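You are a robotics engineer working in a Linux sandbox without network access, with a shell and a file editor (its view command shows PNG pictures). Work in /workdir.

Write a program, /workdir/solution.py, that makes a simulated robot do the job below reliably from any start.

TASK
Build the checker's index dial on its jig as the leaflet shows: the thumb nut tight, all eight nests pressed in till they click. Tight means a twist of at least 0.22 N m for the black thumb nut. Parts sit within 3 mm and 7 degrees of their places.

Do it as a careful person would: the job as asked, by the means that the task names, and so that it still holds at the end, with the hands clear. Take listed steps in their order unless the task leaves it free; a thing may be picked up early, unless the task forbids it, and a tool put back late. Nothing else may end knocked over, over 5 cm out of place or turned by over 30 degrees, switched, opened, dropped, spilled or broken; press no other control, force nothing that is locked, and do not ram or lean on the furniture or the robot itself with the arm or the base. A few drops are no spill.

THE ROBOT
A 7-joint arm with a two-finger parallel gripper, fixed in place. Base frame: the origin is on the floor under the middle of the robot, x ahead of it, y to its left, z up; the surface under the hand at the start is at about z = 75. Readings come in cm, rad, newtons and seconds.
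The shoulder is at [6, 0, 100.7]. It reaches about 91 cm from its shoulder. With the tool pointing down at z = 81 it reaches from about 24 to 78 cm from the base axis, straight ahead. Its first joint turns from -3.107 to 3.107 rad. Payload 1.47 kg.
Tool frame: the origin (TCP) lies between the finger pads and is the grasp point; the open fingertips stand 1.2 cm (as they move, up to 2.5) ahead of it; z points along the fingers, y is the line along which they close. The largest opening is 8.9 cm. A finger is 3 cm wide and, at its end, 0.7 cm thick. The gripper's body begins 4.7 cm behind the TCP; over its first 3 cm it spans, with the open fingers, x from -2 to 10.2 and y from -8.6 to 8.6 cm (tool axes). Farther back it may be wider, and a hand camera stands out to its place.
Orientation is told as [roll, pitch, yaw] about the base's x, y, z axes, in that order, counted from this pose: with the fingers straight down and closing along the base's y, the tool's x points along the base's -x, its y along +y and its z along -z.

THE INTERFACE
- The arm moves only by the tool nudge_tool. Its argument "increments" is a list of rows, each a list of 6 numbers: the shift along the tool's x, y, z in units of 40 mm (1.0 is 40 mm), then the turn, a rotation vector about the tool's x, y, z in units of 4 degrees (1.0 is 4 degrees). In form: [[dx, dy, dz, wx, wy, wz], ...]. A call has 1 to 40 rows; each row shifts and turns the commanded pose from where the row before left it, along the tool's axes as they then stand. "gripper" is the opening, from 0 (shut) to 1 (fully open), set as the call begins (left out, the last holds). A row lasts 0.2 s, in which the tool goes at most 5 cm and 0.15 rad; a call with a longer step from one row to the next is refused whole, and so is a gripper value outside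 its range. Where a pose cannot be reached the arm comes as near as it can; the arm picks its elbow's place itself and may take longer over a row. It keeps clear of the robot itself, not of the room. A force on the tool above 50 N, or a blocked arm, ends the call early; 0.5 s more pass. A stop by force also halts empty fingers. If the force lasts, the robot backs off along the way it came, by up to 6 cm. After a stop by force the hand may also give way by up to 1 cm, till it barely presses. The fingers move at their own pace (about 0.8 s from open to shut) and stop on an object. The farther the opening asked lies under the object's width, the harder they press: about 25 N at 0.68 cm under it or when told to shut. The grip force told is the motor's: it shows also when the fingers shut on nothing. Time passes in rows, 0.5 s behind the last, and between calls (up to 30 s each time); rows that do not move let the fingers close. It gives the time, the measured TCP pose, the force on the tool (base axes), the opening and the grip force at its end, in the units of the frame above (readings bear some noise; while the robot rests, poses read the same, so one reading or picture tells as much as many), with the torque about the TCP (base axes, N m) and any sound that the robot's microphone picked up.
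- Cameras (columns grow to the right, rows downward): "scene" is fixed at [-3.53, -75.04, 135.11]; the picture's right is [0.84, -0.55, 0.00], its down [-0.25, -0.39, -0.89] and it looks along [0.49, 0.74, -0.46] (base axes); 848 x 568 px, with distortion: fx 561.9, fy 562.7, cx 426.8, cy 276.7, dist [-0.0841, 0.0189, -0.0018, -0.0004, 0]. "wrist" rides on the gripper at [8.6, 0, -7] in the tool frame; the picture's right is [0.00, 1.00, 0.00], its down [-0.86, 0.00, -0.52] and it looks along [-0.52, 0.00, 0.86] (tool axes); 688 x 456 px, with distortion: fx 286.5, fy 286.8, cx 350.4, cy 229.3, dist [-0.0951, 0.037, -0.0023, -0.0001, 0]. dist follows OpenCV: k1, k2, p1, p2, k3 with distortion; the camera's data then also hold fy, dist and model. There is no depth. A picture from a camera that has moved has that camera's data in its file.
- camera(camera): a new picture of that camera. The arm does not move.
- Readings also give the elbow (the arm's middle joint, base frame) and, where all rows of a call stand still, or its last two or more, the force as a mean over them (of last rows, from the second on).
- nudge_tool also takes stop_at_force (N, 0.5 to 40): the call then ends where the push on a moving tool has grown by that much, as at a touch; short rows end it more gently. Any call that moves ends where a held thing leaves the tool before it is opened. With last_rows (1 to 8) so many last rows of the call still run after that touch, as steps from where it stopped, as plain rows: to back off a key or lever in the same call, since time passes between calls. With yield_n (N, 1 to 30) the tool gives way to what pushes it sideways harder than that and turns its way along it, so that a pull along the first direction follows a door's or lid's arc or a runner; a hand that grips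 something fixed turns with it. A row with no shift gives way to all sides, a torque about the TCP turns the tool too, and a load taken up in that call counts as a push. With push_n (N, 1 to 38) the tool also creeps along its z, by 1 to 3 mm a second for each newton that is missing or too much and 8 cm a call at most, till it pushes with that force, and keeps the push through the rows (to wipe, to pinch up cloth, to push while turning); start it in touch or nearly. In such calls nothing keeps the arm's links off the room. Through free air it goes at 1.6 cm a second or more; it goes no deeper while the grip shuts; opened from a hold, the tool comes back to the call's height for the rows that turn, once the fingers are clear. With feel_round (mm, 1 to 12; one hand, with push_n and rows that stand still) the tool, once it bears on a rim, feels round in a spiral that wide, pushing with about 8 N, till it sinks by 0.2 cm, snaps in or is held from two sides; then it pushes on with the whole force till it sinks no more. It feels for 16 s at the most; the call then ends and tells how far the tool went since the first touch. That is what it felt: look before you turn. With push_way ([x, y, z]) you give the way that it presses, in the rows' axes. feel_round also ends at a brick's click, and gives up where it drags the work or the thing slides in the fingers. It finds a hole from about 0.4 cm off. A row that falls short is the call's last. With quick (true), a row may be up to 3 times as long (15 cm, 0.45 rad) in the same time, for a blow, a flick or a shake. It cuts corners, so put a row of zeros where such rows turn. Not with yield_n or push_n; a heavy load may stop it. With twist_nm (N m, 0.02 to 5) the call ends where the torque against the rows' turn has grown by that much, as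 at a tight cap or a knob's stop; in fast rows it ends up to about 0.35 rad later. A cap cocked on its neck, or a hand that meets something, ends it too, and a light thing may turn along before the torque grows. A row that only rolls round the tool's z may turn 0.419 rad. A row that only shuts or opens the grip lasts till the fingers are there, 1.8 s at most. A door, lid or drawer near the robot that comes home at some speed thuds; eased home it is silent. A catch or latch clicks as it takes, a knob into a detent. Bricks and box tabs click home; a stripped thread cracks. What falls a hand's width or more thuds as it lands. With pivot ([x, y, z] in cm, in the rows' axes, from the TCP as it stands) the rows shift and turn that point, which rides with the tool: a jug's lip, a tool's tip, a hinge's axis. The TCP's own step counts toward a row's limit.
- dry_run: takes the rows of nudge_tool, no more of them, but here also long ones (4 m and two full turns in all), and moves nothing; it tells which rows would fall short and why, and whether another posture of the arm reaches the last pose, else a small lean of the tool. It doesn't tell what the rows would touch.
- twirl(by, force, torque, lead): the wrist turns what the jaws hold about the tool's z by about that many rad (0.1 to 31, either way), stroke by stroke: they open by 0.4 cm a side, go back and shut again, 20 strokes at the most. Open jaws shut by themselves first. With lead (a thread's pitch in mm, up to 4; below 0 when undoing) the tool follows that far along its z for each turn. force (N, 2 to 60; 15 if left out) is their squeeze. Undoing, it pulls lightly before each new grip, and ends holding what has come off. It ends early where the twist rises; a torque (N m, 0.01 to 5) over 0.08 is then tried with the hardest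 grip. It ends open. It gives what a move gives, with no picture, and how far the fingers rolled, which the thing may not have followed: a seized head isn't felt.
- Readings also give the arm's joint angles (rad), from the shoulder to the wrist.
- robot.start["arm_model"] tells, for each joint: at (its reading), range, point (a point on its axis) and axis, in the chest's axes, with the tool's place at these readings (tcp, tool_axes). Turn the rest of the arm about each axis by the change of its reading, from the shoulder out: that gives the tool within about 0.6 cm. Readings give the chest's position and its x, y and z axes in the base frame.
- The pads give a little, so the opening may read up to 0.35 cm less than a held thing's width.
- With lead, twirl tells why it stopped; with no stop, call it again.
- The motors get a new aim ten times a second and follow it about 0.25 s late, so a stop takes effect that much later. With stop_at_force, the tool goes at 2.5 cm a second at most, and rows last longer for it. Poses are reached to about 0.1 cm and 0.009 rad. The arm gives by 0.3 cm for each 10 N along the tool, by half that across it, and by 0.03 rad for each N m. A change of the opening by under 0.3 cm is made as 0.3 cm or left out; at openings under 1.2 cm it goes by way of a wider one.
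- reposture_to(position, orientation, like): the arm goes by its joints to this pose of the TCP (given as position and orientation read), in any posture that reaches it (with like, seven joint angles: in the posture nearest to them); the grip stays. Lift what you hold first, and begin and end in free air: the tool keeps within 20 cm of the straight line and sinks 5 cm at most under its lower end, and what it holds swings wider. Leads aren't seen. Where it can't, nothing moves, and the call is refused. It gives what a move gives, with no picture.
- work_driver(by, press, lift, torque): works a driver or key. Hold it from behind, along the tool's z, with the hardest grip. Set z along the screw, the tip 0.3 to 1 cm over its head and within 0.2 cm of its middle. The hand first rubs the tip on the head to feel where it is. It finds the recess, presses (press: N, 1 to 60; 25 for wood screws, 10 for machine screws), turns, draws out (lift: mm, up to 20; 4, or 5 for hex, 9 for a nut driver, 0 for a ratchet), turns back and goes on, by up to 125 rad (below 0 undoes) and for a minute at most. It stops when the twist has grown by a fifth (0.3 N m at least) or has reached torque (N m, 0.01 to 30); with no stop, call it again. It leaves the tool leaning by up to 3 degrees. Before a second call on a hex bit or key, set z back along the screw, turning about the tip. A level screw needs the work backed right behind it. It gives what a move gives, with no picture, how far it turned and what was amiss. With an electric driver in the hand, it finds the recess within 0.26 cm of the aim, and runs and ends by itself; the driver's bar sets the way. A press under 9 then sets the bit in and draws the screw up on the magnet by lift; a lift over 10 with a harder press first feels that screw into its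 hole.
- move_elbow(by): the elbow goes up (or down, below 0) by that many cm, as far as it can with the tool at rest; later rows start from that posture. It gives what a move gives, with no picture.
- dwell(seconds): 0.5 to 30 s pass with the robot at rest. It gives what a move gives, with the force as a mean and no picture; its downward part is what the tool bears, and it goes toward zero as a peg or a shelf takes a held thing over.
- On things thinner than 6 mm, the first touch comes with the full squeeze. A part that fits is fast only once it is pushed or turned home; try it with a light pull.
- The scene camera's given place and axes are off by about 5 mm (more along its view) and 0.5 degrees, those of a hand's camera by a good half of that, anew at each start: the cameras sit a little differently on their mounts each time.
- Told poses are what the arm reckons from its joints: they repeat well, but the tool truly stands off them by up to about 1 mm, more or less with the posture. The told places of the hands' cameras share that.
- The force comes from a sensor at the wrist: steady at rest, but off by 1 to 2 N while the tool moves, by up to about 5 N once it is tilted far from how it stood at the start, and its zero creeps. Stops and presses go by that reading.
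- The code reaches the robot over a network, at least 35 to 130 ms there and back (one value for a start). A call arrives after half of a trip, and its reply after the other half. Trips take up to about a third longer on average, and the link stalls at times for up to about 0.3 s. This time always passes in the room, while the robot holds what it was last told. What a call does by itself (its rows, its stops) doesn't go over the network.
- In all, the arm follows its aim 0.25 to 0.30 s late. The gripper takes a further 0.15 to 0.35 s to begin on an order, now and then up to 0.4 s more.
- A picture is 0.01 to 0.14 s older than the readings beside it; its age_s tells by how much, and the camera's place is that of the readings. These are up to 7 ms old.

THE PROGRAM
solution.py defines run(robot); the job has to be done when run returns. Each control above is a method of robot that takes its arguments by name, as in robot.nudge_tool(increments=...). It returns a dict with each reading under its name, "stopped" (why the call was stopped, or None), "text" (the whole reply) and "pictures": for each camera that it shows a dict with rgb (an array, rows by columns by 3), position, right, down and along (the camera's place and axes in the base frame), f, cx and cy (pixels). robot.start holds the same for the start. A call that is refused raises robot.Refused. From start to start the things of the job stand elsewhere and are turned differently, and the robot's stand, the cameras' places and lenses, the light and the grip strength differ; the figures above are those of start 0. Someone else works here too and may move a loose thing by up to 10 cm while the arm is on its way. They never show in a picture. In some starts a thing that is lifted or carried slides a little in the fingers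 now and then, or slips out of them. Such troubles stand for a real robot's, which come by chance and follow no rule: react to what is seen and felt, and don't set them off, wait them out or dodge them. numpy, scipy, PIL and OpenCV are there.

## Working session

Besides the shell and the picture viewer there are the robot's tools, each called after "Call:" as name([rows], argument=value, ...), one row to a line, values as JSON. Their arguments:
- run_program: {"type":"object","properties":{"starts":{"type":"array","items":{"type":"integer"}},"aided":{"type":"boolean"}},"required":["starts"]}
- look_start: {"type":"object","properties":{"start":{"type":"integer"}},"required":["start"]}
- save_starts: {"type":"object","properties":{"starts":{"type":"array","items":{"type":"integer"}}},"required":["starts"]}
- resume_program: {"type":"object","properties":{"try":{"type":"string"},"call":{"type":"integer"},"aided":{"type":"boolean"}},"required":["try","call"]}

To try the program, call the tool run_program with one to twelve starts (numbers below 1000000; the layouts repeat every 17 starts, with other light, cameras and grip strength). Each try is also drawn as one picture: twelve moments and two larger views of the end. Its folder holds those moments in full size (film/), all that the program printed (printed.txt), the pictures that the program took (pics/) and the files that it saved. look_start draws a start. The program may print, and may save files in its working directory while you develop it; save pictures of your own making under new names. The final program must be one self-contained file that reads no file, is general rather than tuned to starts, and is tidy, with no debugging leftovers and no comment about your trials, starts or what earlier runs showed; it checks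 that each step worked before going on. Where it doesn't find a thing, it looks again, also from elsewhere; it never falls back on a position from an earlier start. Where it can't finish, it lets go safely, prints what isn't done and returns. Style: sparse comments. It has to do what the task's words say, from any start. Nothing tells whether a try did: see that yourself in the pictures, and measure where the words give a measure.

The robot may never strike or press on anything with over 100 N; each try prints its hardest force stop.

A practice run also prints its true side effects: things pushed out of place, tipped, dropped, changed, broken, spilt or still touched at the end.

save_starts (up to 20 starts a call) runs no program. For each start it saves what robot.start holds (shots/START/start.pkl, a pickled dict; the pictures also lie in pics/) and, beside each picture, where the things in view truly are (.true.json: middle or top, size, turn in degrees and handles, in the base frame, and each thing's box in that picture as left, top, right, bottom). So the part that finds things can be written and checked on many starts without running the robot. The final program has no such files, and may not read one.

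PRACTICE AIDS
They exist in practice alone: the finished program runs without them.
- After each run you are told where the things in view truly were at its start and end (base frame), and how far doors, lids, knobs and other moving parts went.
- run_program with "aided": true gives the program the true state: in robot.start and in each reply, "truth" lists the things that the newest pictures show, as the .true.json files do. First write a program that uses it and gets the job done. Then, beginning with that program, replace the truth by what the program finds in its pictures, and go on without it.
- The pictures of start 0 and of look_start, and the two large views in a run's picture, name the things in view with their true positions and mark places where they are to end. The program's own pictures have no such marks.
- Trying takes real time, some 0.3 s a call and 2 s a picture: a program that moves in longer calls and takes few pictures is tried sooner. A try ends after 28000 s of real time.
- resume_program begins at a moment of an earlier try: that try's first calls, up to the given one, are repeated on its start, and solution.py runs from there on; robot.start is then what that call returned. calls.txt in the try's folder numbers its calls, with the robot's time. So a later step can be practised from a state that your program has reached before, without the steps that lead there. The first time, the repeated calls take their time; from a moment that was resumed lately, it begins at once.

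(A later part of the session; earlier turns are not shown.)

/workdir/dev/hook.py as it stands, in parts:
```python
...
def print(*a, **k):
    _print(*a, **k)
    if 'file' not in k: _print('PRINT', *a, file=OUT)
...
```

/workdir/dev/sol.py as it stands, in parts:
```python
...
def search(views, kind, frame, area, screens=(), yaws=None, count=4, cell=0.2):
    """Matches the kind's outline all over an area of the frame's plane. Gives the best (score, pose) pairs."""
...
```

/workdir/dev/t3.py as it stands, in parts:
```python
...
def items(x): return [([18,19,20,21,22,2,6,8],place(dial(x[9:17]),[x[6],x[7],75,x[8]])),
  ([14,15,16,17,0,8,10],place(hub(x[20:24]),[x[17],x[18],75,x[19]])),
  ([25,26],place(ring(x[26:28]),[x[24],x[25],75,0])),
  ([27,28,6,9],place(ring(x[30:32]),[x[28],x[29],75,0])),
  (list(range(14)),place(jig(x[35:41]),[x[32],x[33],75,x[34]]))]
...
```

Call:
run_program(starts=[271828,314159,161803,141421,577215,662607,299792,602214,918273,736450,455001,808080])

```text
start 271828: the program ran to its end; ended at 1113 s after 622 calls; force stops 0; side effects: none; picture: runs/066_start271828/film.png
truly, at the start (base frame, cm): bronze thrust ring middle [33.9, 52.7, 75.5], turned -25.0 degrees; dial hub middle [32.3, 63.8, 76.2], turned -133.0 degrees; index dial middle [17.4, 56.8, 76.1], turned -49.0 degrees; steel clamp ring middle [19.4, 81.2, 75.5], turned 84.0 degrees; steel dowel middle [59.9, 29.8, 77.4], turned -45.0 degrees; steel dowel middle [63.0, 26.7, 77.4], turned -45.0 degrees; yellow reject gate middle [76.9, 25.2, 76.0], turned -157.0 degrees; red nest middle [49.5, 19.7, 76.3], turned -50.0 degrees; red nest middle [52.9, 15.7, 76.3], turned -50.0 degrees; red nest middle [56.2, 11.7, 76.3], turned -50.0 degrees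; red nest middle [59.5, 7.7, 76.3], turned -50.0 degrees; red nest middle [53.7, 23.2, 76.3], turned -50.0 degrees; red nest middle [57.0, 19.2, 76.3], turned -50.0 degrees; red nest middle [60.3, 15.2, 76.3], turned -50.0 degrees; red nest middle [63.7, 11.2, 76.3], turned -50.0 degrees; black thumb nut middle [10.2, 71.8, 76.1], turned -111.0 degrees
truly, at the end (base frame, cm): index dial middle [39.5, 45.2, 81.5], turned -45.0 degrees; steel clamp ring middle [39.5, 45.2, 83.1], turned 51.0 degrees; yellow reject gate middle [44.5, 38.5, 83.7], turned -45.0 degrees; red nest middle [45.4, 47.6, 81.4], turned -7.0 degrees; red nest middle [37.0, 51.1, 81.4], turned -6.0 degrees; red nest middle [33.6, 42.7, 81.4], turned -95.0 degrees; red nest middle [41.9, 39.3, 81.4], turned -45.0 degrees; red nest middle [45.4, 42.7, 81.4], turned -36.0 degrees; red nest middle [41.9, 51.1, 81.4], turned -51.0 degrees; red nest middle [33.5, 47.6, 81.4], turned -80.0 degrees; red nest middle [37.0, 39.3, 81.4], turned 39.0 degrees; black thumb nut middle [39.5, 45.1, 84.7], turned -142.0 degrees; nest tray middle [56.6, 15.5, 75.7], turned -50.0 degrees
nest 8 clicked in: the fingers did not close on the part
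The index dial is built.

start 314159: the program ran to its end; ended at 1043 s after 583 calls; force stops 0; side effects: none; picture: runs/066_start314159/film.png
truly, at the start (base frame, cm): bronze thrust ring middle [32.7, -6.9, 75.5], turned -46.0 degrees; dial hub middle [43.4, -1.6, 76.2], turned -156.0 degrees; index dial middle [37.3, 12.0, 76.1], turned -90.0 degrees; steel clamp ring middle [50.7, 8.8, 75.5], turned -26.0 degrees; steel dowel middle [59.6, -22.7, 77.4], turned -88.0 degrees; steel dowel middle [59.8, -27.1, 77.4], turned -88.0 degrees; yellow reject gate middle [52.7, -51.5, 76.0], turned -11.0 degrees; red nest middle [35.8, -31.4, 76.3], turned -99.0 degrees; red nest middle [34.9, -36.5, 76.3], turned -99.0 degrees; red nest middle [34.1, -41.7, 76.3], turned -99.0 degrees; red nest middle [33.3, -46.8, 76.3], turned -99.0 degrees; red nest middle [41.1, -32.3, 76.3], turned -99.0 degrees; red nest middle [40.3, -37.4, 76.3], turned -99.0 degrees; red nest middle [39.4, -42.5, 76.3], turned -99.0 degrees; red nest middle [38.6, -47.7, 76.3], turned -99.0 degrees; black thumb nut middle [31.9, 29.1, 76.1], turned -84.0 degrees
truly, at the end (base frame, cm): index dial middle [44.9, -11.0, 81.5], turned -90.0 degrees; steel clamp ring middle [44.8, -10.9, 83.1], turned -26.0 degrees; yellow reject gate middle [43.8, -19.2, 83.7], turned -90.0 degrees; red nest middle [50.8, -13.4, 81.4], turned -38.0 degrees; red nest middle [47.3, -5.1, 81.4], turned -38.0 degrees; red nest middle [38.9, -8.6, 81.4], turned -128.0 degrees; red nest middle [42.5, -16.9, 81.4], turned -84.0 degrees; red nest middle [47.4, -16.9, 81.4], turned -67.0 degrees; red nest middle [50.8, -8.5, 81.4], turned -83.0 degrees; red nest middle [42.4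, -5.1, 81.4], turned -113.0 degrees; red nest middle [39.0, -13.5, 81.4], turned -113.0 degrees; black thumb nut middle [44.8, -11.0, 84.7], turned -142.0 degrees; nest tray middle [37.2, -39.5, 75.7], turned -99.0 degrees; dowel holder middle [59.7, -24.9, 75.9], turned -88.0 degrees
hub on the key: the fingers met something
The index dial is built.

start 161803: the program ran to its end; ended at 1347 s after 705 calls; force stops 0; side effects: none; picture: runs/066_start161803/film.png
truly, at the start (base frame, cm): bronze thrust ring middle [50.8, 34.2, 75.5], turned 17.0 degrees; dial hub middle [32.5, 9.5, 76.2], turned 10.0 degrees; index dial middle [34.0, 31.7, 76.1], turned -89.0 degrees; steel clamp ring middle [48.1, 43.5, 75.5], turned 20.0 degrees; steel dowel middle [52.2, -20.9, 77.4], turned -74.0 degrees; steel dowel middle [53.4, -25.1, 77.4], turned -74.0 degrees; yellow reject gate middle [51.3, -36.2, 76.0], turned 13.0 degrees; red nest middle [31.8, -19.2, 76.3], turned -86.0 degrees; red nest middle [32.2, -24.4, 76.3], turned -86.0 degrees; red nest middle [32.6, -29.5, 76.3], turned -86.0 degrees; red nest middle [33.0, -34.7, 76.3], turned -86.0 degrees; red nest middle [37.1, -18.8, 76.3], turned -86.0 degrees; red nest middle [37.5, -24.0, 76.3], turned -86.0 degrees; red nest middle [37.9, -29.1, 76.3], turned -86.0 degrees; red nest middle [38.3, -34.3, 76.3], turned -86.0 degrees; black thumb nut middle [31.0, 45.2, 76.1], turned -49.0 degrees
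truly, at the end (base frame, cm): bronze thrust ring middle [44.8, 4.0, 77.5], turned 17.0 degrees; index dial middle [44.8, 4.1, 81.5], turned -90.0 degrees; steel clamp ring middle [44.8, 4.1, 83.1], turned 16.0 degrees; yellow reject gate middle [43.7, -4.2, 83.7], turned -90.0 degrees; red nest middle [50.8, 1.6, 81.4], turned -40.0 degrees; red nest middle [47.3, 10.0, 81.4], turned -40.0 degrees; red nest middle [38.9, 6.5, 81.4], turned -70.0 degrees; red nest middle [42.4, -1.9, 81.4], turned -85.0 degrees; red nest middle [47.3, -1.8, 81.4], turned -70.0 degrees; red nest middle [50.8, 6.5, 81.4], turned -84.0 degrees; red nest middle [42.4, 10.0, 81.4], turned -114.0 degrees; red nest middle [38.9, 1.6, 81.4], turned -114.0 degrees; black thumb nut middle [44.8, 4.0, 84.7], turned -97.0 degrees; nest tray middle [35.0, -26.7, 75.7], turned -86.0 degrees; dowel holder middle [52.7, -22.9, 75.9], turned -74.0 degrees; optical thread checker plug middle [65.2, -24.0, 84.0], turned 90.0 degrees
dial on the dowels: the fingers did not close on the part
dial on the dowels: the part could not be lifted
The index dial is built.

start 141421: the program ran to its end; ended at 1659 s after 911 calls; force stops 0; side effects: none; picture: runs/066_start141421/film.png
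truly, at the start (base frame, cm): bronze thrust ring middle [33.9, 52.7, 75.5], turned -25.0 degrees; dial hub middle [32.3, 63.8, 76.2], turned -133.0 degrees; index dial middle [17.4, 56.8, 76.1], turned -49.0 degrees; steel clamp ring middle [19.4, 81.2, 75.5], turned 84.0 degrees; steel dowel middle [59.9, 29.8, 77.4], turned -45.0 degrees; steel dowel middle [63.0, 26.7, 77.4], turned -45.0 degrees; yellow reject gate middle [76.9, 25.2, 76.0], turned -157.0 degrees; red nest middle [49.5, 19.7, 76.3], turned -50.0 degrees; red nest middle [52.9, 15.7, 76.3], turned -50.0 degrees; red nest middle [56.2, 11.7, 76.3], turned -50.0 degrees; red nest middle [59.5, 7.7, 76.3], turned -50.0 degrees; red nest middle [53.7, 23.2, 76.3], turned -50.0 degrees; red nest middle [57.0, 19.2, 76.3], turned -50.0 degrees; red nest middle [60.3, 15.2, 76.3], turned -50.0 degrees; red nest middle [63.7, 11.2, 76.3], turned -50.0 degrees; black thumb nut middle [10.2, 71.8, 76.1], turned -111.0 degrees
truly, at the end (base frame, cm): bronze thrust ring middle [39.5, 45.1, 77.5], turned -27.0 degrees; dial hub middle [39.5, 45.1, 79.2], turned 136.0 degrees; index dial middle [39.5, 45.2, 81.5], turned -45.0 degrees; steel clamp ring middle [39.4, 45.2, 83.1], turned 55.0 degrees; red nest middle [45.4, 47.6, 81.4], turned -7.0 degrees; red nest middle [37.0, 51.1, 81.4], turned -13.0 degrees; red nest middle [33.6, 42.7, 81.4], turned -34.0 degrees; red nest middle [41.9, 39.3, 81.4], turned -52.0 degrees; red nest middle [45.4, 42.7, 81.4], turned -36.0 degrees; red nest middle [41.9, 51.1, 81.4], turned -50.0 degrees; red nest middle [33.6, 47.6, 81.4], turned -78.0 degrees; red nest middle [37.0, 39.3, 81.4], turned -81.0 degrees; black thumb nut middle [39.5, 45.1, 84.7],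 turned 37.0 degrees
thumb nut tight: the part slipped out of the fingers
gate on the post: the fingers did not close on the part
gate on the post: there is no room for the hand
gate on the post: there is no room for the hand
gate on the post: there is no room for the hand
gate on the post: there is no room for the hand
gate on the post: there is no room for the hand
gate on the post: there is no room for the hand
gate on the post: there is no room for the hand
Stopping: gate on the post failed again and again
Not done: gate on the post

start 577215: the program ran to its end; ended at 1145 s after 599 calls; force stops 0; side effects: none; picture: runs/066_start577215/film.png
truly, at the start (base frame, cm): bronze thrust ring middle [50.8, 34.2, 75.5], turned 17.0 degrees; dial hub middle [32.5, 9.5, 76.2], turned 10.0 degrees; index dial middle [34.0, 31.7, 76.1], turned -89.0 degrees; steel clamp ring middle [48.1, 43.5, 75.5], turned 20.0 degrees; steel dowel middle [52.2, -20.9, 77.4], turned -74.0 degrees; steel dowel middle [53.4, -25.1, 77.4], turned -74.0 degrees; yellow reject gate middle [51.3, -36.2, 76.0], turned 13.0 degrees; red nest middle [31.8, -19.2, 76.3], turned -86.0 degrees; red nest middle [32.2, -24.4, 76.3], turned -86.0 degrees; red nest middle [32.6, -29.5, 76.3], turned -86.0 degrees; red nest middle [33.0, -34.7, 76.3], turned -86.0 degrees; red nest middle [37.1, -18.8, 76.3], turned -86.0 degrees; red nest middle [37.5, -24.0, 76.3], turned -86.0 degrees; red nest middle [37.9, -29.1, 76.3], turned -86.0 degrees; red nest middle [38.3, -34.3, 76.3], turned -86.0 degrees; black thumb nut middle [31.0, 45.2, 76.1], turned -49.0 degrees
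truly, at the end (base frame, cm): bronze thrust ring middle [44.8, 4.0, 77.5], turned 15.0 degrees; index dial middle [44.9, 4.0, 81.5], turned -90.0 degrees; steel clamp ring middle [44.8, 4.1, 83.1], turned 16.0 degrees; yellow reject gate middle [43.7, -4.2, 83.7], turned -90.0 degrees; red nest middle [50.8, 1.5, 81.4], turned -41.0 degrees; red nest middle [47.3, 9.9, 81.4], turned -35.0 degrees; red nest middle [38.9, 6.5, 81.4], turned -65.0 degrees; red nest middle [42.4, -1.9, 81.4], turned -85.0 degrees; red nest middle [47.3, -1.9, 81.4], turned -70.0 degrees; red nest middle [50.8, 6.4, 81.4], turned -84.0 degrees; red nest middle [42.4, 9.9, 81.4], turned -114.0 degrees; red nest middle [38.9, 1.6, 81.4], turned -120.0 degrees; black thumb nut middle [44.8, 4.0, 84.7], turned -98.0 degrees; nest tray middle [35.0, -26.7, 75.7], turned -86.0 degrees; dowel holder middle [52.8, -23.0, 75.9], turned -74.0 degrees; leaflet middle [66.4, 15.4, 88.3], turned -92.0 degrees
dial on the dowels: the fingers did not close on the part
The index dial is built.

start 662607: the program ran to its end; ended at 1157 s after 640 calls; force stops 0; side effects: none; picture: runs/066_start662607/film.png
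truly, at the start (base frame, cm): bronze thrust ring middle [33.9, 52.7, 75.5], turned -25.0 degrees; dial hub middle [32.3, 63.8, 76.2], turned -133.0 degrees; index dial middle [17.4, 56.8, 76.1], turned -49.0 degrees; steel clamp ring middle [19.4, 81.2, 75.5], turned 84.0 degrees; steel dowel middle [59.9, 29.8, 77.4], turned -45.0 degrees; steel dowel middle [63.0, 26.7, 77.4], turned -45.0 degrees; yellow reject gate middle [76.9, 25.2, 76.0], turned -157.0 degrees; red nest middle [49.5, 19.7, 76.3], turned -50.0 degrees; red nest middle [52.9, 15.7, 76.3], turned -50.0 degrees; red nest middle [56.2, 11.7, 76.3], turned -50.0 degrees; red nest middle [59.5, 7.7, 76.3], turned -50.0 degrees; red nest middle [53.7, 23.2, 76.3], turned -50.0 degrees; red nest middle [57.0, 19.2, 76.3], turned -50.0 degrees; red nest middle [60.3, 15.2, 76.3], turned -50.0 degrees; red nest middle [63.7, 11.2, 76.3], turned -50.0 degrees; black thumb nut middle [10.2, 71.8, 76.1], turned -111.0 degrees
truly, at the end (base frame, cm): bronze thrust ring middle [39.5, 45.1, 77.5], turned -26.0 degrees; index dial middle [39.5, 45.2, 81.5], turned -45.0 degrees; steel clamp ring middle [39.4, 45.2, 83.1], turned 76.0 degrees; yellow reject gate middle [44.5, 38.5, 83.7], turned -45.0 degrees; red nest middle [45.4, 47.6, 81.4], turned -6.0 degrees; red nest middle [37.0, 51.1, 81.4], turned -8.0 degrees; red nest middle [33.6, 42.7, 81.4], turned -37.0 degrees; red nest middle [41.9, 39.3, 81.4], turned -52.0 degrees; red nest middle [45.4, 42.7, 81.4], turned -38.0 degrees; red nest middle [41.9, 51.1, 81.4], turned -51.0 degrees; red nest middle [33.6, 47.6, 81.4], turned -83.0 degrees; red nest middle [37.0, 39.3, 81.4], turned -81.0 degrees; black thumb nut middle [39.5, 45.1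, 84.7], turned -165.0 degrees; nest tray middle [56.6, 15.5, 75.7], turned -50.0 degrees
dial on the dowels: the fingers met something
clamp ring on the dial: the part slipped out of the fingers
The index dial is built.

start 299792: the program ran to its end; ended at 1103 s after 596 calls; force stops 0; side effects: none; picture: runs/066_start299792/film.png
truly, at the start (base frame, cm): bronze thrust ring middle [50.8, 34.2, 75.5], turned 17.0 degrees; dial hub middle [32.5, 9.5, 76.2], turned 10.0 degrees; index dial middle [34.0, 31.7, 76.1], turned -89.0 degrees; steel clamp ring middle [48.1, 43.5, 75.5], turned 20.0 degrees; steel dowel middle [52.2, -20.9, 77.4], turned -74.0 degrees; steel dowel middle [53.4, -25.1, 77.4], turned -74.0 degrees; yellow reject gate middle [51.3, -36.2, 76.0], turned 13.0 degrees; red nest middle [31.8, -19.2, 76.3], turned -86.0 degrees; red nest middle [32.2, -24.4, 76.3], turned -86.0 degrees; red nest middle [32.6, -29.5, 76.3], turned -86.0 degrees; red nest middle [33.0, -34.7, 76.3], turned -86.0 degrees; red nest middle [37.1, -18.8, 76.3], turned -86.0 degrees; red nest middle [37.5, -24.0, 76.3], turned -86.0 degrees; red nest middle [37.9, -29.1, 76.3], turned -86.0 degrees; red nest middle [38.3, -34.3, 76.3], turned -86.0 degrees; black thumb nut middle [31.0, 45.2, 76.1], turned -49.0 degrees
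truly, at the end (base frame, cm): index dial middle [44.9, 4.0, 81.5], turned -90.0 degrees; steel clamp ring middle [44.8, 4.0, 83.1], turned 15.0 degrees; yellow reject gate middle [43.7, -4.2, 83.7], turned -90.0 degrees; red nest middle [50.8, 1.5, 81.4], turned -40.0 degrees; red nest middle [47.4, 9.9, 81.4], turned -40.0 degrees; red nest middle [39.0, 6.5, 81.4], turned -73.0 degrees; red nest middle [42.4, -1.9, 81.4], turned -86.0 degrees; red nest middle [47.3, -1.9, 81.4], turned -70.0 degrees; red nest middle [50.8, 6.4, 81.4], turned -85.0 degrees; red nest middle [42.5, 9.9, 81.4], turned -113.0 degrees; red nest middle [38.9, 1.6, 81.4], turned 6.0 degrees; black thumb nut middle [44.8, 4.0, 84.7], turned -98.0 degrees; nest tray middle [35.1, -26.8, 75.7], turned -86.0 degrees; dowel holder middle [52.8, -23.0, 75.9], turned -74.0 degrees; optical thread checker plug middle [65.2, -24.0, 84.0], turned 90.0 degrees; leaflet middle [66.4, 15.4, 88.3], turned -92.0 degrees
The index dial is built.

start 602214: the program ran to its end; ended at 1241 s after 667 calls; force stops 0; side effects: none; picture: runs/066_start602214/film.png
truly, at the start (base frame, cm): bronze thrust ring middle [51.8, 14.0, 75.5], turned 165.0 degrees; dial hub middle [52.3, 25.9, 76.2], turned -165.0 degrees; index dial middle [35.5, 26.4, 76.1], turned -89.0 degrees; steel clamp ring middle [54.9, 44.4, 75.5], turned 152.0 degrees; steel dowel middle [53.6, -6.1, 77.4], turned -88.0 degrees; steel dowel middle [53.8, -10.5, 77.4], turned -88.0 degrees; yellow reject gate middle [61.1, -39.8, 76.0], turned 113.0 degrees; red nest middle [32.0, -20.6, 76.3], turned -79.0 degrees; red nest middle [33.0, -25.7, 76.3], turned -79.0 degrees; red nest middle [34.1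, -30.8, 76.3], turned -79.0 degrees; red nest middle [35.1, -35.9, 76.3], turned -79.0 degrees; red nest middle [37.3, -19.6, 76.3], turned -79.0 degrees; red nest middle [38.3, -24.7, 76.3], turned -79.0 degrees; red nest middle [39.3, -29.8, 76.3], turned -79.0 degrees; red nest middle [40.4, -34.9, 76.3], turned -79.0 degrees; black thumb nut middle [39.7, 43.7, 76.1], turned -18.0 degrees
truly, at the end (base frame, cm): index dial middle [44.9, 4.0, 81.5], turned -90.0 degrees; steel clamp ring middle [44.8, 4.0, 83.1], turned 152.0 degrees; yellow reject gate middle [43.8, -4.2, 83.7], turned -90.0 degrees; red nest middle [50.8, 1.6, 81.4], turned -50.0 degrees; red nest middle [38.9, 6.5, 81.4], turned -82.0 degrees; red nest middle [42.4, -1.9, 81.4], turned -95.0 degrees; red nest middle [47.3, -1.9, 81.4], turned -80.0 degrees; red nest middle [50.8, 6.5, 81.4], turned -95.0 degrees; red nest middle [42.4, 10.0, 81.4], turned -125.0 degrees; red nest middle [38.9, 1.6, 81.4], turned -4.0 degrees; black thumb nut middle [44.8, 4.0, 84.7], turned -67.0 degrees; dowel holder middle [53.7, -8.3, 75.9], turned -88.0 degrees; nest tray middle [36.2, -27.8, 75.7], turned -79.0 degrees
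thrust ring on the spindle: the fingers did not close on the part
thrust ring on the spindle: the part is not where it was
The index dial is built.

start 918273: the program ran to its end; ended at 1013 s after 548 calls; force stops 0; side effects: none; picture: runs/066_start918273/film.png
truly, at the start (base frame, cm): bronze thrust ring middle [22.1, 32.5, 75.5], turned 95.0 degrees; dial hub middle [24.0, 53.8, 76.2], turned -48.0 degrees; index dial middle [13.9, 44.8, 76.1], turned -43.0 degrees; steel clamp ring middle [8.7, 63.0, 75.5], turned -149.0 degrees; steel dowel middle [53.2, 28.5, 77.4], turned -44.0 degrees; steel dowel middle [56.3, 25.4, 77.4], turned -44.0 degrees; yellow reject gate middle [49.2, 36.7, 76.0], turned 7.0 degrees; red nest middle [44.7, 11.8, 76.3], turned -42.0 degrees; red nest middle [48.6, 8.3, 76.3], turned -42.0 degrees; red nest middle [52.5, 4.9, 76.3], turned -42.0 degrees; red nest middle [56.4, 1.4, 76.3], turned -42.0 degrees; red nest middle [48.3, 15.8, 76.3], turned -42.0 degrees; red nest middle [52.2, 12.4, 76.3], turned -42.0 degrees; red nest middle [56.1, 8.9, 76.3], turned -42.0 degrees; red nest middle [60.0, 5.4, 76.3], turned -42.0 degrees; black thumb nut middle [1.6, 52.6, 76.1], turned -157.0 degrees
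truly, at the end (base frame, cm): index dial middle [32.4, 38.1, 81.5], turned -45.0 degrees; steel clamp ring middle [32.4, 38.1, 83.1], turned -149.0 degrees; yellow reject gate middle [37.5, 31.5, 83.7], turned -45.0 degrees; red nest middle [38.3, 40.6, 81.4], turned 5.0 degrees; red nest middle [29.9, 44.0, 81.4], turned 5.0 degrees; red nest middle [26.5, 35.6, 81.4], turned -26.0 degrees; red nest middle [34.9, 32.2, 81.4], turned -40.0 degrees; red nest middle [38.4, 35.7, 81.4], turned -25.0 degrees; red nest middle [34.8, 44.0, 81.4], turned -41.0 degrees; red nest middle [26.5, 40.5, 81.4], turned -70.0 degrees; red nest middle [30.0, 32.2, 81.4], turned 50.0 degrees; black thumb nut middle [32.4, 38.0, 84.7], turned 157.0 degrees; dowel holder middle [54.8, 26.9, 75.9], turned -44.0 degrees; nest tray middle [52.4, 8.6, 75.7], turned -42.0 degrees
The index dial is built.

start 736450: the program ran to its end; ended at 1220 s after 645 calls; force stops 0; side effects: none; picture: runs/066_start736450/film.png
truly, at the start (base frame, cm): bronze thrust ring middle [35.8, -18.8, 75.5], turned -144.0 degrees; dial hub middle [52.6, 17.5, 76.2], turned -90.0 degrees; index dial middle [35.4, 8.9, 76.1], turned 31.0 degrees; steel clamp ring middle [47.9, 28.2, 75.5], turned -11.0 degrees; steel dowel middle [52.9, -32.5, 77.4], turned -84.0 degrees; steel dowel middle [53.4, -36.9, 77.4], turned -84.0 degrees; yellow reject gate middle [57.3, -24.1, 76.0], turned 26.0 degrees; red nest middle [37.5, -35.4, 76.3], turned -91.0 degrees; red nest middle [37.4, -40.6, 76.3], turned -91.0 degrees; red nest middle [37.3, -45.8, 76.3], turned -91.0 degrees; red nest middle [37.1, -51.0, 76.3], turned -91.0 degrees; red nest middle [42.9, -35.5, 76.3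], turned -91.0 degrees; red nest middle [42.8, -40.7, 76.3], turned -91.0 degrees; red nest middle [42.7, -45.9, 76.3], turned -91.0 degrees; red nest middle [42.5, -51.1, 76.3], turned -91.0 degrees; black thumb nut middle [32.6, 27.2, 76.1], turned 160.0 degrees
truly, at the end (base frame, cm): index dial middle [44.9, -11.0, 81.5], turned 90.0 degrees; steel clamp ring middle [44.8, -11.0, 83.1], turned -11.0 degrees; yellow reject gate middle [43.8, -19.2, 83.7], turned -90.0 degrees; red nest middle [50.8, -13.4, 81.4], turned -47.0 degrees; red nest middle [47.3, -5.1, 81.4], turned -46.0 degrees; red nest middle [38.9, -8.6, 81.4], turned -82.0 degrees; red nest middle [42.4, -16.9, 81.4], turned -93.0 degrees; red nest middle [47.3, -16.9, 81.4], turned -77.0 degrees; red nest middle [50.8, -8.5, 81.4], turned -92.0 degrees; red nest middle [42.4, -5.1, 81.4], turned -124.0 degrees; red nest middle [39.0, -13.5, 81.4], turned -122.0 degrees; black thumb nut middle [44.8, -11.0, 84.7], turned 87.0 degrees; dowel holder middle [53.2, -34.7, 75.9], turned -84.0 degrees; nest tray middle [40.0, -43.2, 75.7], turned -91.0 degrees
thrust ring on the spindle: the fingers did not close on the part
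thumb nut tight: the part slipped out of the fingers
The index dial is built.

start 455001: the program ran to its end; ended at 1100 s after 563 calls; force stops 0; side effects: none; picture: runs/066_start455001/film.png
truly, at the start (base frame, cm): bronze thrust ring middle [28.7, 58.7, 75.5], turned 146.0 degrees; dial hub middle [19.2, 67.4, 76.2], turned -39.0 degrees; index dial middle [14.6, 50.9, 76.1], turned -32.0 degrees; steel clamp ring middle [13.1, 71.6, 75.5], turned -38.0 degrees; steel dowel middle [52.6, 32.1, 77.4], turned -75.0 degrees; steel dowel middle [53.8, 27.9, 77.4], turned -75.0 degrees; yellow reject gate middle [73.6, 19.5, 76.0], turned -124.0 degrees; red nest middle [43.6, 13.5, 76.3], turned -43.0 degrees; red nest middle [47.4, 10.0, 76.3], turned -43.0 degrees; red nest middle [51.2, 6.4, 76.3], turned -43.0 degrees; red nest middle [55.0, 2.9, 76.3], turned -43.0 degrees; red nest middle [47.3, 17.5, 76.3], turned -43.0 degrees; red nest middle [51.1, 13.9, 76.3], turned -43.0 degrees; red nest middle [54.9, 10.4, 76.3], turned -43.0 degrees; red nest middle [58.7, 6.8, 76.3], turned -43.0 degrees; black thumb nut middle [4.9, 65.1, 76.1], turned 20.0 degrees
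truly, at the end (base frame, cm): bronze thrust ring middle [35.9, 41.6, 77.5], turned 148.0 degrees; index dial middle [36.0, 41.6, 81.5], turned -45.0 degrees; steel clamp ring middle [35.9, 41.6, 83.1], turned -37.0 degrees; yellow reject gate middle [41.0, 35.0, 83.7], turned -45.0 degrees; red nest middle [41.9, 44.1, 81.4], turned 8.0 degrees; red nest middle [30.1, 39.1, 81.4], turned -87.0 degrees; red nest middle [38.5, 35.7, 81.4], turned -42.0 degrees; red nest middle [41.9, 39.2, 81.4], turned -28.0 degrees; red nest middle [38.4, 47.5, 81.4], turned -42.0 degrees; red nest middle [30.1, 44.0, 81.4], turned -72.0 degrees; red nest middle [33.6, 35.7, 81.4], turned 48.0 degrees; black thumb nut middle [35.9, 41.6, 84.7], turned -23.0 degrees; nest tray middle [51.2, 10.2, 75.7], turned -43.0 degrees; dowel holder middle [53.2, 30.0, 75.9], turned -75.0 degrees
The index dial is built.

start 808080: the program ran to its end; ended at 1132 s after 615 calls; force stops 0; side effects: none; picture: runs/066_start808080/film.png
truly, at the start (base frame, cm): bronze thrust ring middle [46.3, 5.7, 75.5], turned -21.0 degrees; dial hub middle [29.2, -0.1, 76.2], turned 29.0 degrees; index dial middle [31.7, 14.7, 76.1], turned -96.0 degrees; steel clamp ring middle [39.8, 31.2, 75.5], turned -161.0 degrees; steel dowel middle [48.7, -29.9, 77.4], turned -90.0 degrees; steel dowel middle [48.7, -34.3, 77.4], turned -90.0 degrees; yellow reject gate middle [45.9, -42.1, 76.0], turned -173.0 degrees; red nest middle [27.8, -25.9, 76.3], turned -91.0 degrees; red nest middle [27.7, -31.1, 76.3], turned -91.0 degrees; red nest middle [27.7, -36.3, 76.3], turned -91.0 degrees; red nest middle [27.6, -41.5, 76.3], turned -91.0 degrees; red nest middle [33.2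, -25.9, 76.3], turned -91.0 degrees; red nest middle [33.1, -31.1, 76.3], turned -91.0 degrees; red nest middle [33.1, -36.3, 76.3], turned -91.0 degrees; red nest middle [33.0, -41.5, 76.3], turned -91.0 degrees; black thumb nut middle [46.0, 20.0, 76.1], turned -143.0 degrees
truly, at the end (base frame, cm): index dial middle [39.8, -6.0, 81.5], turned -91.0 degrees; steel clamp ring middle [39.9, -6.0, 83.1], turned -161.0 degrees; yellow reject gate middle [38.7, -14.2, 83.7], turned -90.0 degrees; red nest middle [45.7, -8.5, 81.4], turned -47.0 degrees; red nest middle [42.3, -0.1, 81.4], turned -40.0 degrees; red nest middle [33.9, -3.4, 81.4], turned -136.0 degrees; red nest middle [37.3, -11.8, 81.4], turned -98.0 degrees; red nest middle [42.2, -11.9, 81.4], turned -76.0 degrees; red nest middle [45.7, -3.6, 81.4], turned -91.0 degrees; red nest middle [37.4, 0.0, 81.4], turned -1.0 degrees; red nest middle [33.8, -8.3, 81.4], turned -1.0 degrees; black thumb nut middle [39.8, -6.0, 84.7], turned 166.0 degrees; nest tray middle [30.4, -33.7, 75.7], turned -91.0 degrees; dowel holder middle [48.7, -32.1, 75.9], turned -90.0 degrees; leaflet middle [62.7, 9.0, 88.3], turned -90.0 degrees
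nest 4 clicked in: the fingers did not close on the part
The index dial is built.
```

```bash
cd /workdir; python - <<'E'
import glob,re,cv2,numpy as np
d='runs/066_start141421'
p=sorted(int(re.search(r'(\d+)_wrist',f)[1]) for f in glob.glob(d+'/pics/*_wrist.png'))[1:]
c=[int(l.split()[0]) for l in open(d+'/calls.txt') if 'camera' in l]
m=dict(zip(p,c)); print(list(m.items())[-48:])
print([l.split()[0] for l in open(d+'/calls.txt') if 'twirl' in l])
ids=p[-42:-26]
k=1800/4/688; ims=[]
for i in ids:
    im=cv2.resize(cv2.imread(f'{d}/pics/{i:03d}_wrist.png'),None,fx=k,fy=k,interpolation=cv2.INTER_AREA); cv2.putText(im,str(i),(5,25),0,.9,(0,255,255),2); ims.append(im)
cv2.imwrite('dev/o.png',np.vstack([np.hstack(ims[k:k+4]) for k in range(0,16,4)]))
E
sed -n '1,/^def route/p' dev/src/e_planning.py
```

```text
[(669, 613), (684, 627), (690, 633), (694, 637), (701, 644), (716, 658), (723, 665), (727, 669), (732, 674), (746, 688), (753, 694), (757, 698), (768, 709), (778, 719), (782, 723), (787, 728), (790, 731), (796, 736), (802, 742), (806, 746), (811, 751), (819, 759), (824, 764), (834, 774), (838, 778), (848, 787), (857, 796), (862, 801), (872, 811), (876, 815), (879, 818), (888, 827), (893, 831), (898, 836), (901, 839), (904, 842), (909, 847), (914, 852), (917, 855), (922, 860), (926, 864), (939, 877), (945, 882), (951, 888), (954, 891), (957, 894), (963, 900), (971, 908)]
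['439', '441', '443', '445']
# ---------------------------------------------------------------- planning

FAR, MARGIN, HOVER, PLAY = 4.0, 1.5, 7.0, 1.2


def arm_shape(T):
    """The elbow, the wrist, and the directions of the forearm and of the link on from the wrist, for tool poses."""
    along = T[..., :3, 2]
    flange = T[..., :3, 3] - 24.7 * along
    forearm = (flange - SHOULDER) * [1, 1, 0]
    for _ in range(3):
        link = unit(forearm - along * dot(forearm, along))
        wrist = flange - 7.6 * link
        stretch, out = norm(wrist - SHOULDER, axis=-1, keepdims=True), unit(wrist - SHOULDER)
        up = unit(UP - out * out[..., 2:])
        ahead = np.clip((stretch ** 2 + 29.8 ** 2 - 35.1 ** 2) / (2 * stretch), -29.8, 29.8)
        rise = np.sqrt(29.8 ** 2 - ahead ** 2)
        slope = np.arctan2(rise, stretch - ahead) + 0.222
        elbow, forearm = SHOULDER + ahead * out + rise * up, np.cos(slope) * out - np.sin(slope) * up
    return elbow, wrist, forearm, link


def reachable(states):
    T = tool_pose(states)
    _, wrist, forearm, link = arm_shape(T)
    stretch = norm(wrist - SHOULDER, axis=-1)
    bend = dot(forearm, T[..., :3, 2])[..., 0]
    bent = (bend < np.cos(rad(20))) & (bend > np.cos(rad(135)))
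    unwound = (dot(link, T[..., :3, 0])[..., 0] > np.cos(rad(167))) & (abs(states[..., 3] - azimuth(wrist) - np.pi) < 3)
    return (stretch > 12.5) & (stretch < 62.8) & bent & unwound & (T[..., 2, 2] < -np.cos(rad(62)))


def gaps(states, points, solids):
    """The gap from each solid to the forearm and to points that ride with the tool, in each state."""
    T = tool_pose(states)
    cloud = points @ T[:, :3, :3].transpose(0, 2, 1) + T[:, None, :3, 3]
    forearm = np.linspace(*arm_shape(T)[:2], 8, axis=1)
    low, high = cloud.min(1), cloud.max(1)
    out = np.full((len(states), len(solids)), FAR)
    for k, solid in enumerate(solids):
        centre, extent = solid.T[:3, 3], np.abs(solid.T[:3, :3]) @ solid.half + FAR
        near = ((low < centre + extent) & (high > centre - extent)).all(1)
        if near.any():
            out[near, k] = solid.gap(cloud[near][:, (cloud[near, :, 2] < centre[2] + extent[2]).any(0)]).min(1)
        if solid is not COLUMN and centre[2] + extent[2] > forearm[..., 2].min() - 9.5:
            out[:, k] = np.minimum(out[:, k], solid.gap(forearm).min(1) - 9.5)
    return np.minimum(out, FAR)


def waypoints(end, other):
    """Places that may lead from one end of a way towards the other: up, sideways and in towards the robot."""
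    turns = [end[3] - azimuth(end), other[3] - azimuth(other)]
    radius = norm((end[:3] - SHOULDER)[:2])
    nodes = [above(end, lift) for lift in (5, 12)]
    nodes += [end + [9 * np.cos(a), 9 * np.sin(a), 2, 0, 0, 0] for a in azimuth(end) + rad([90, 135, 180, 225, 270])]
    sides = azimuth(end), (azimuth(end) + azimuth(other)) / 2
    return nodes + [near_robot(*node) for node in product(sides, turns, (radius, (radius + 32) / 2, 32), (19, 33))]


def route(start, goal, trail, points, solids):
```

View /workdir/dev/o.png

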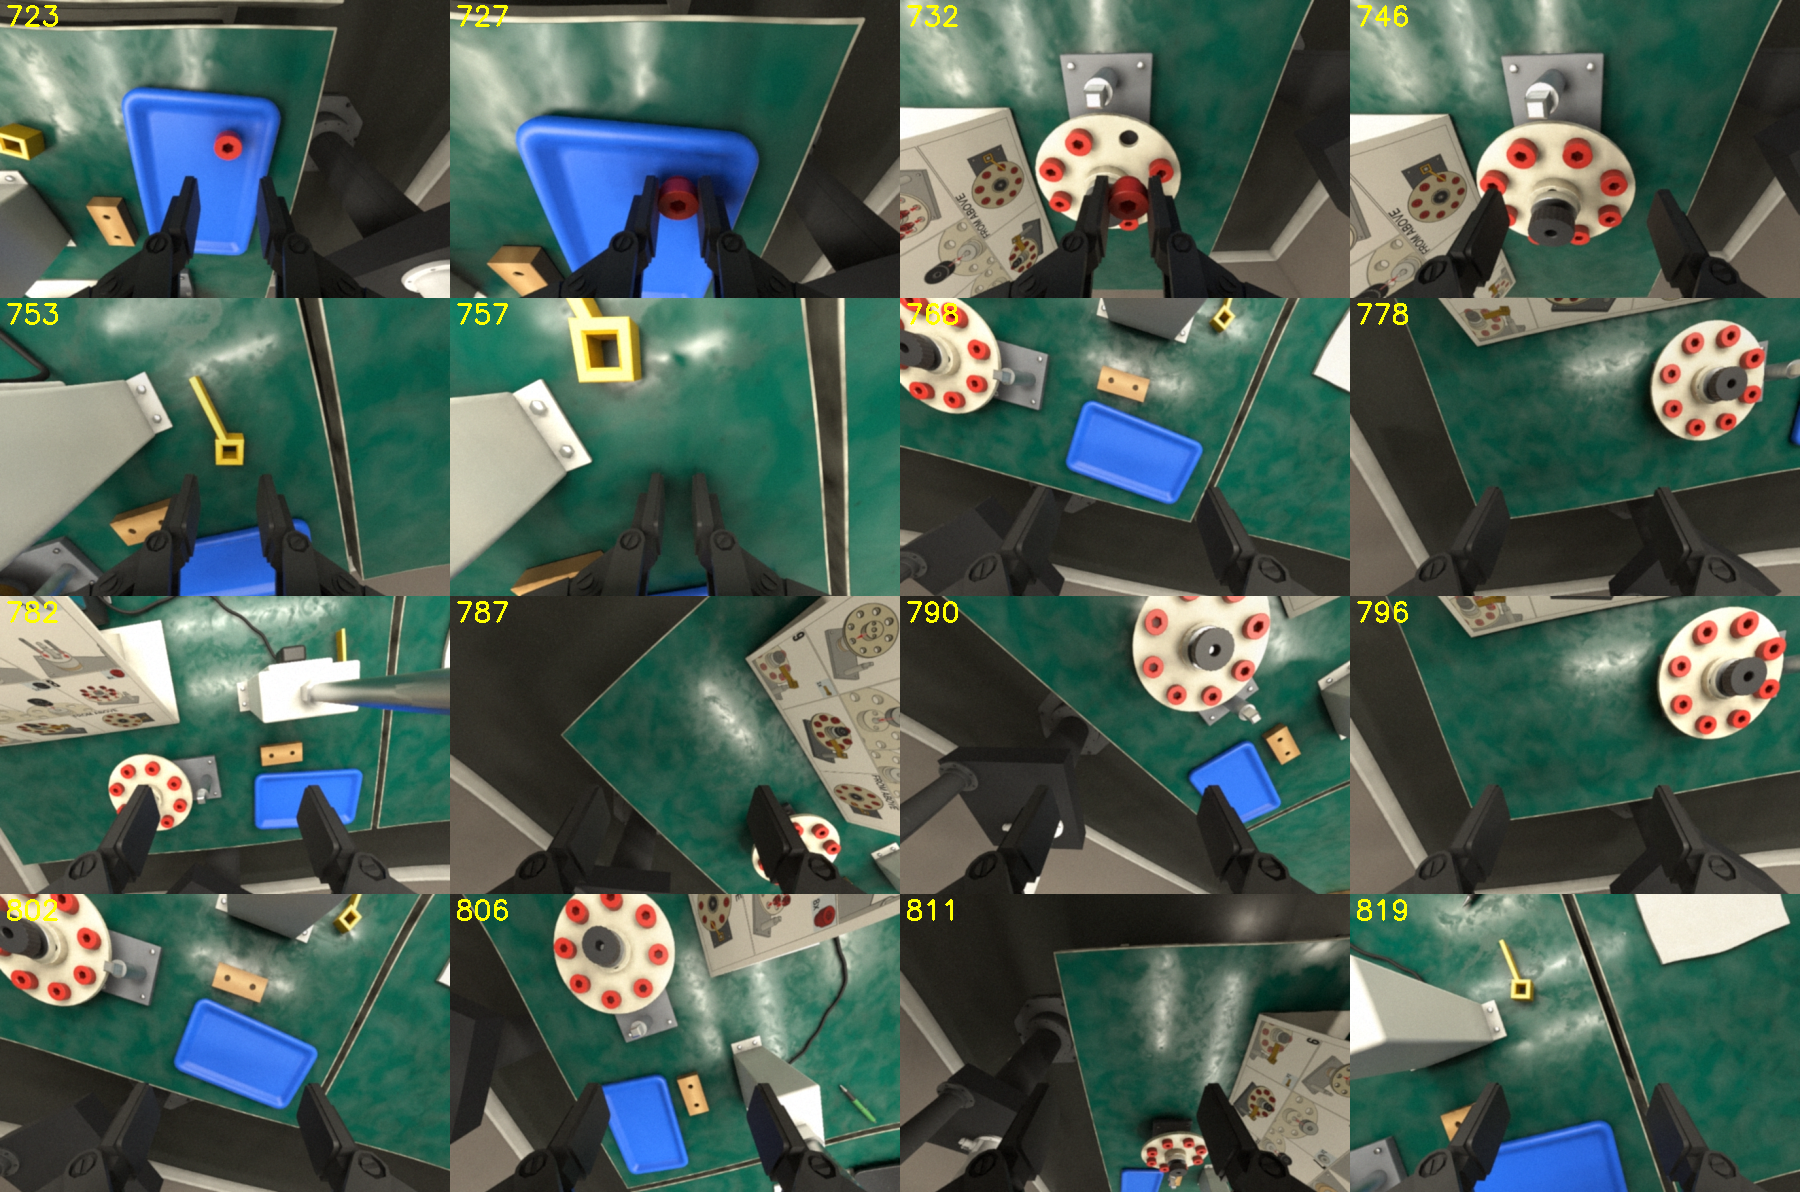

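Call:
save_starts(starts=[141421])

```text
shots/141421: start.pkl, pics/000_scene.true.json, pics/000_wrist.true.json
```

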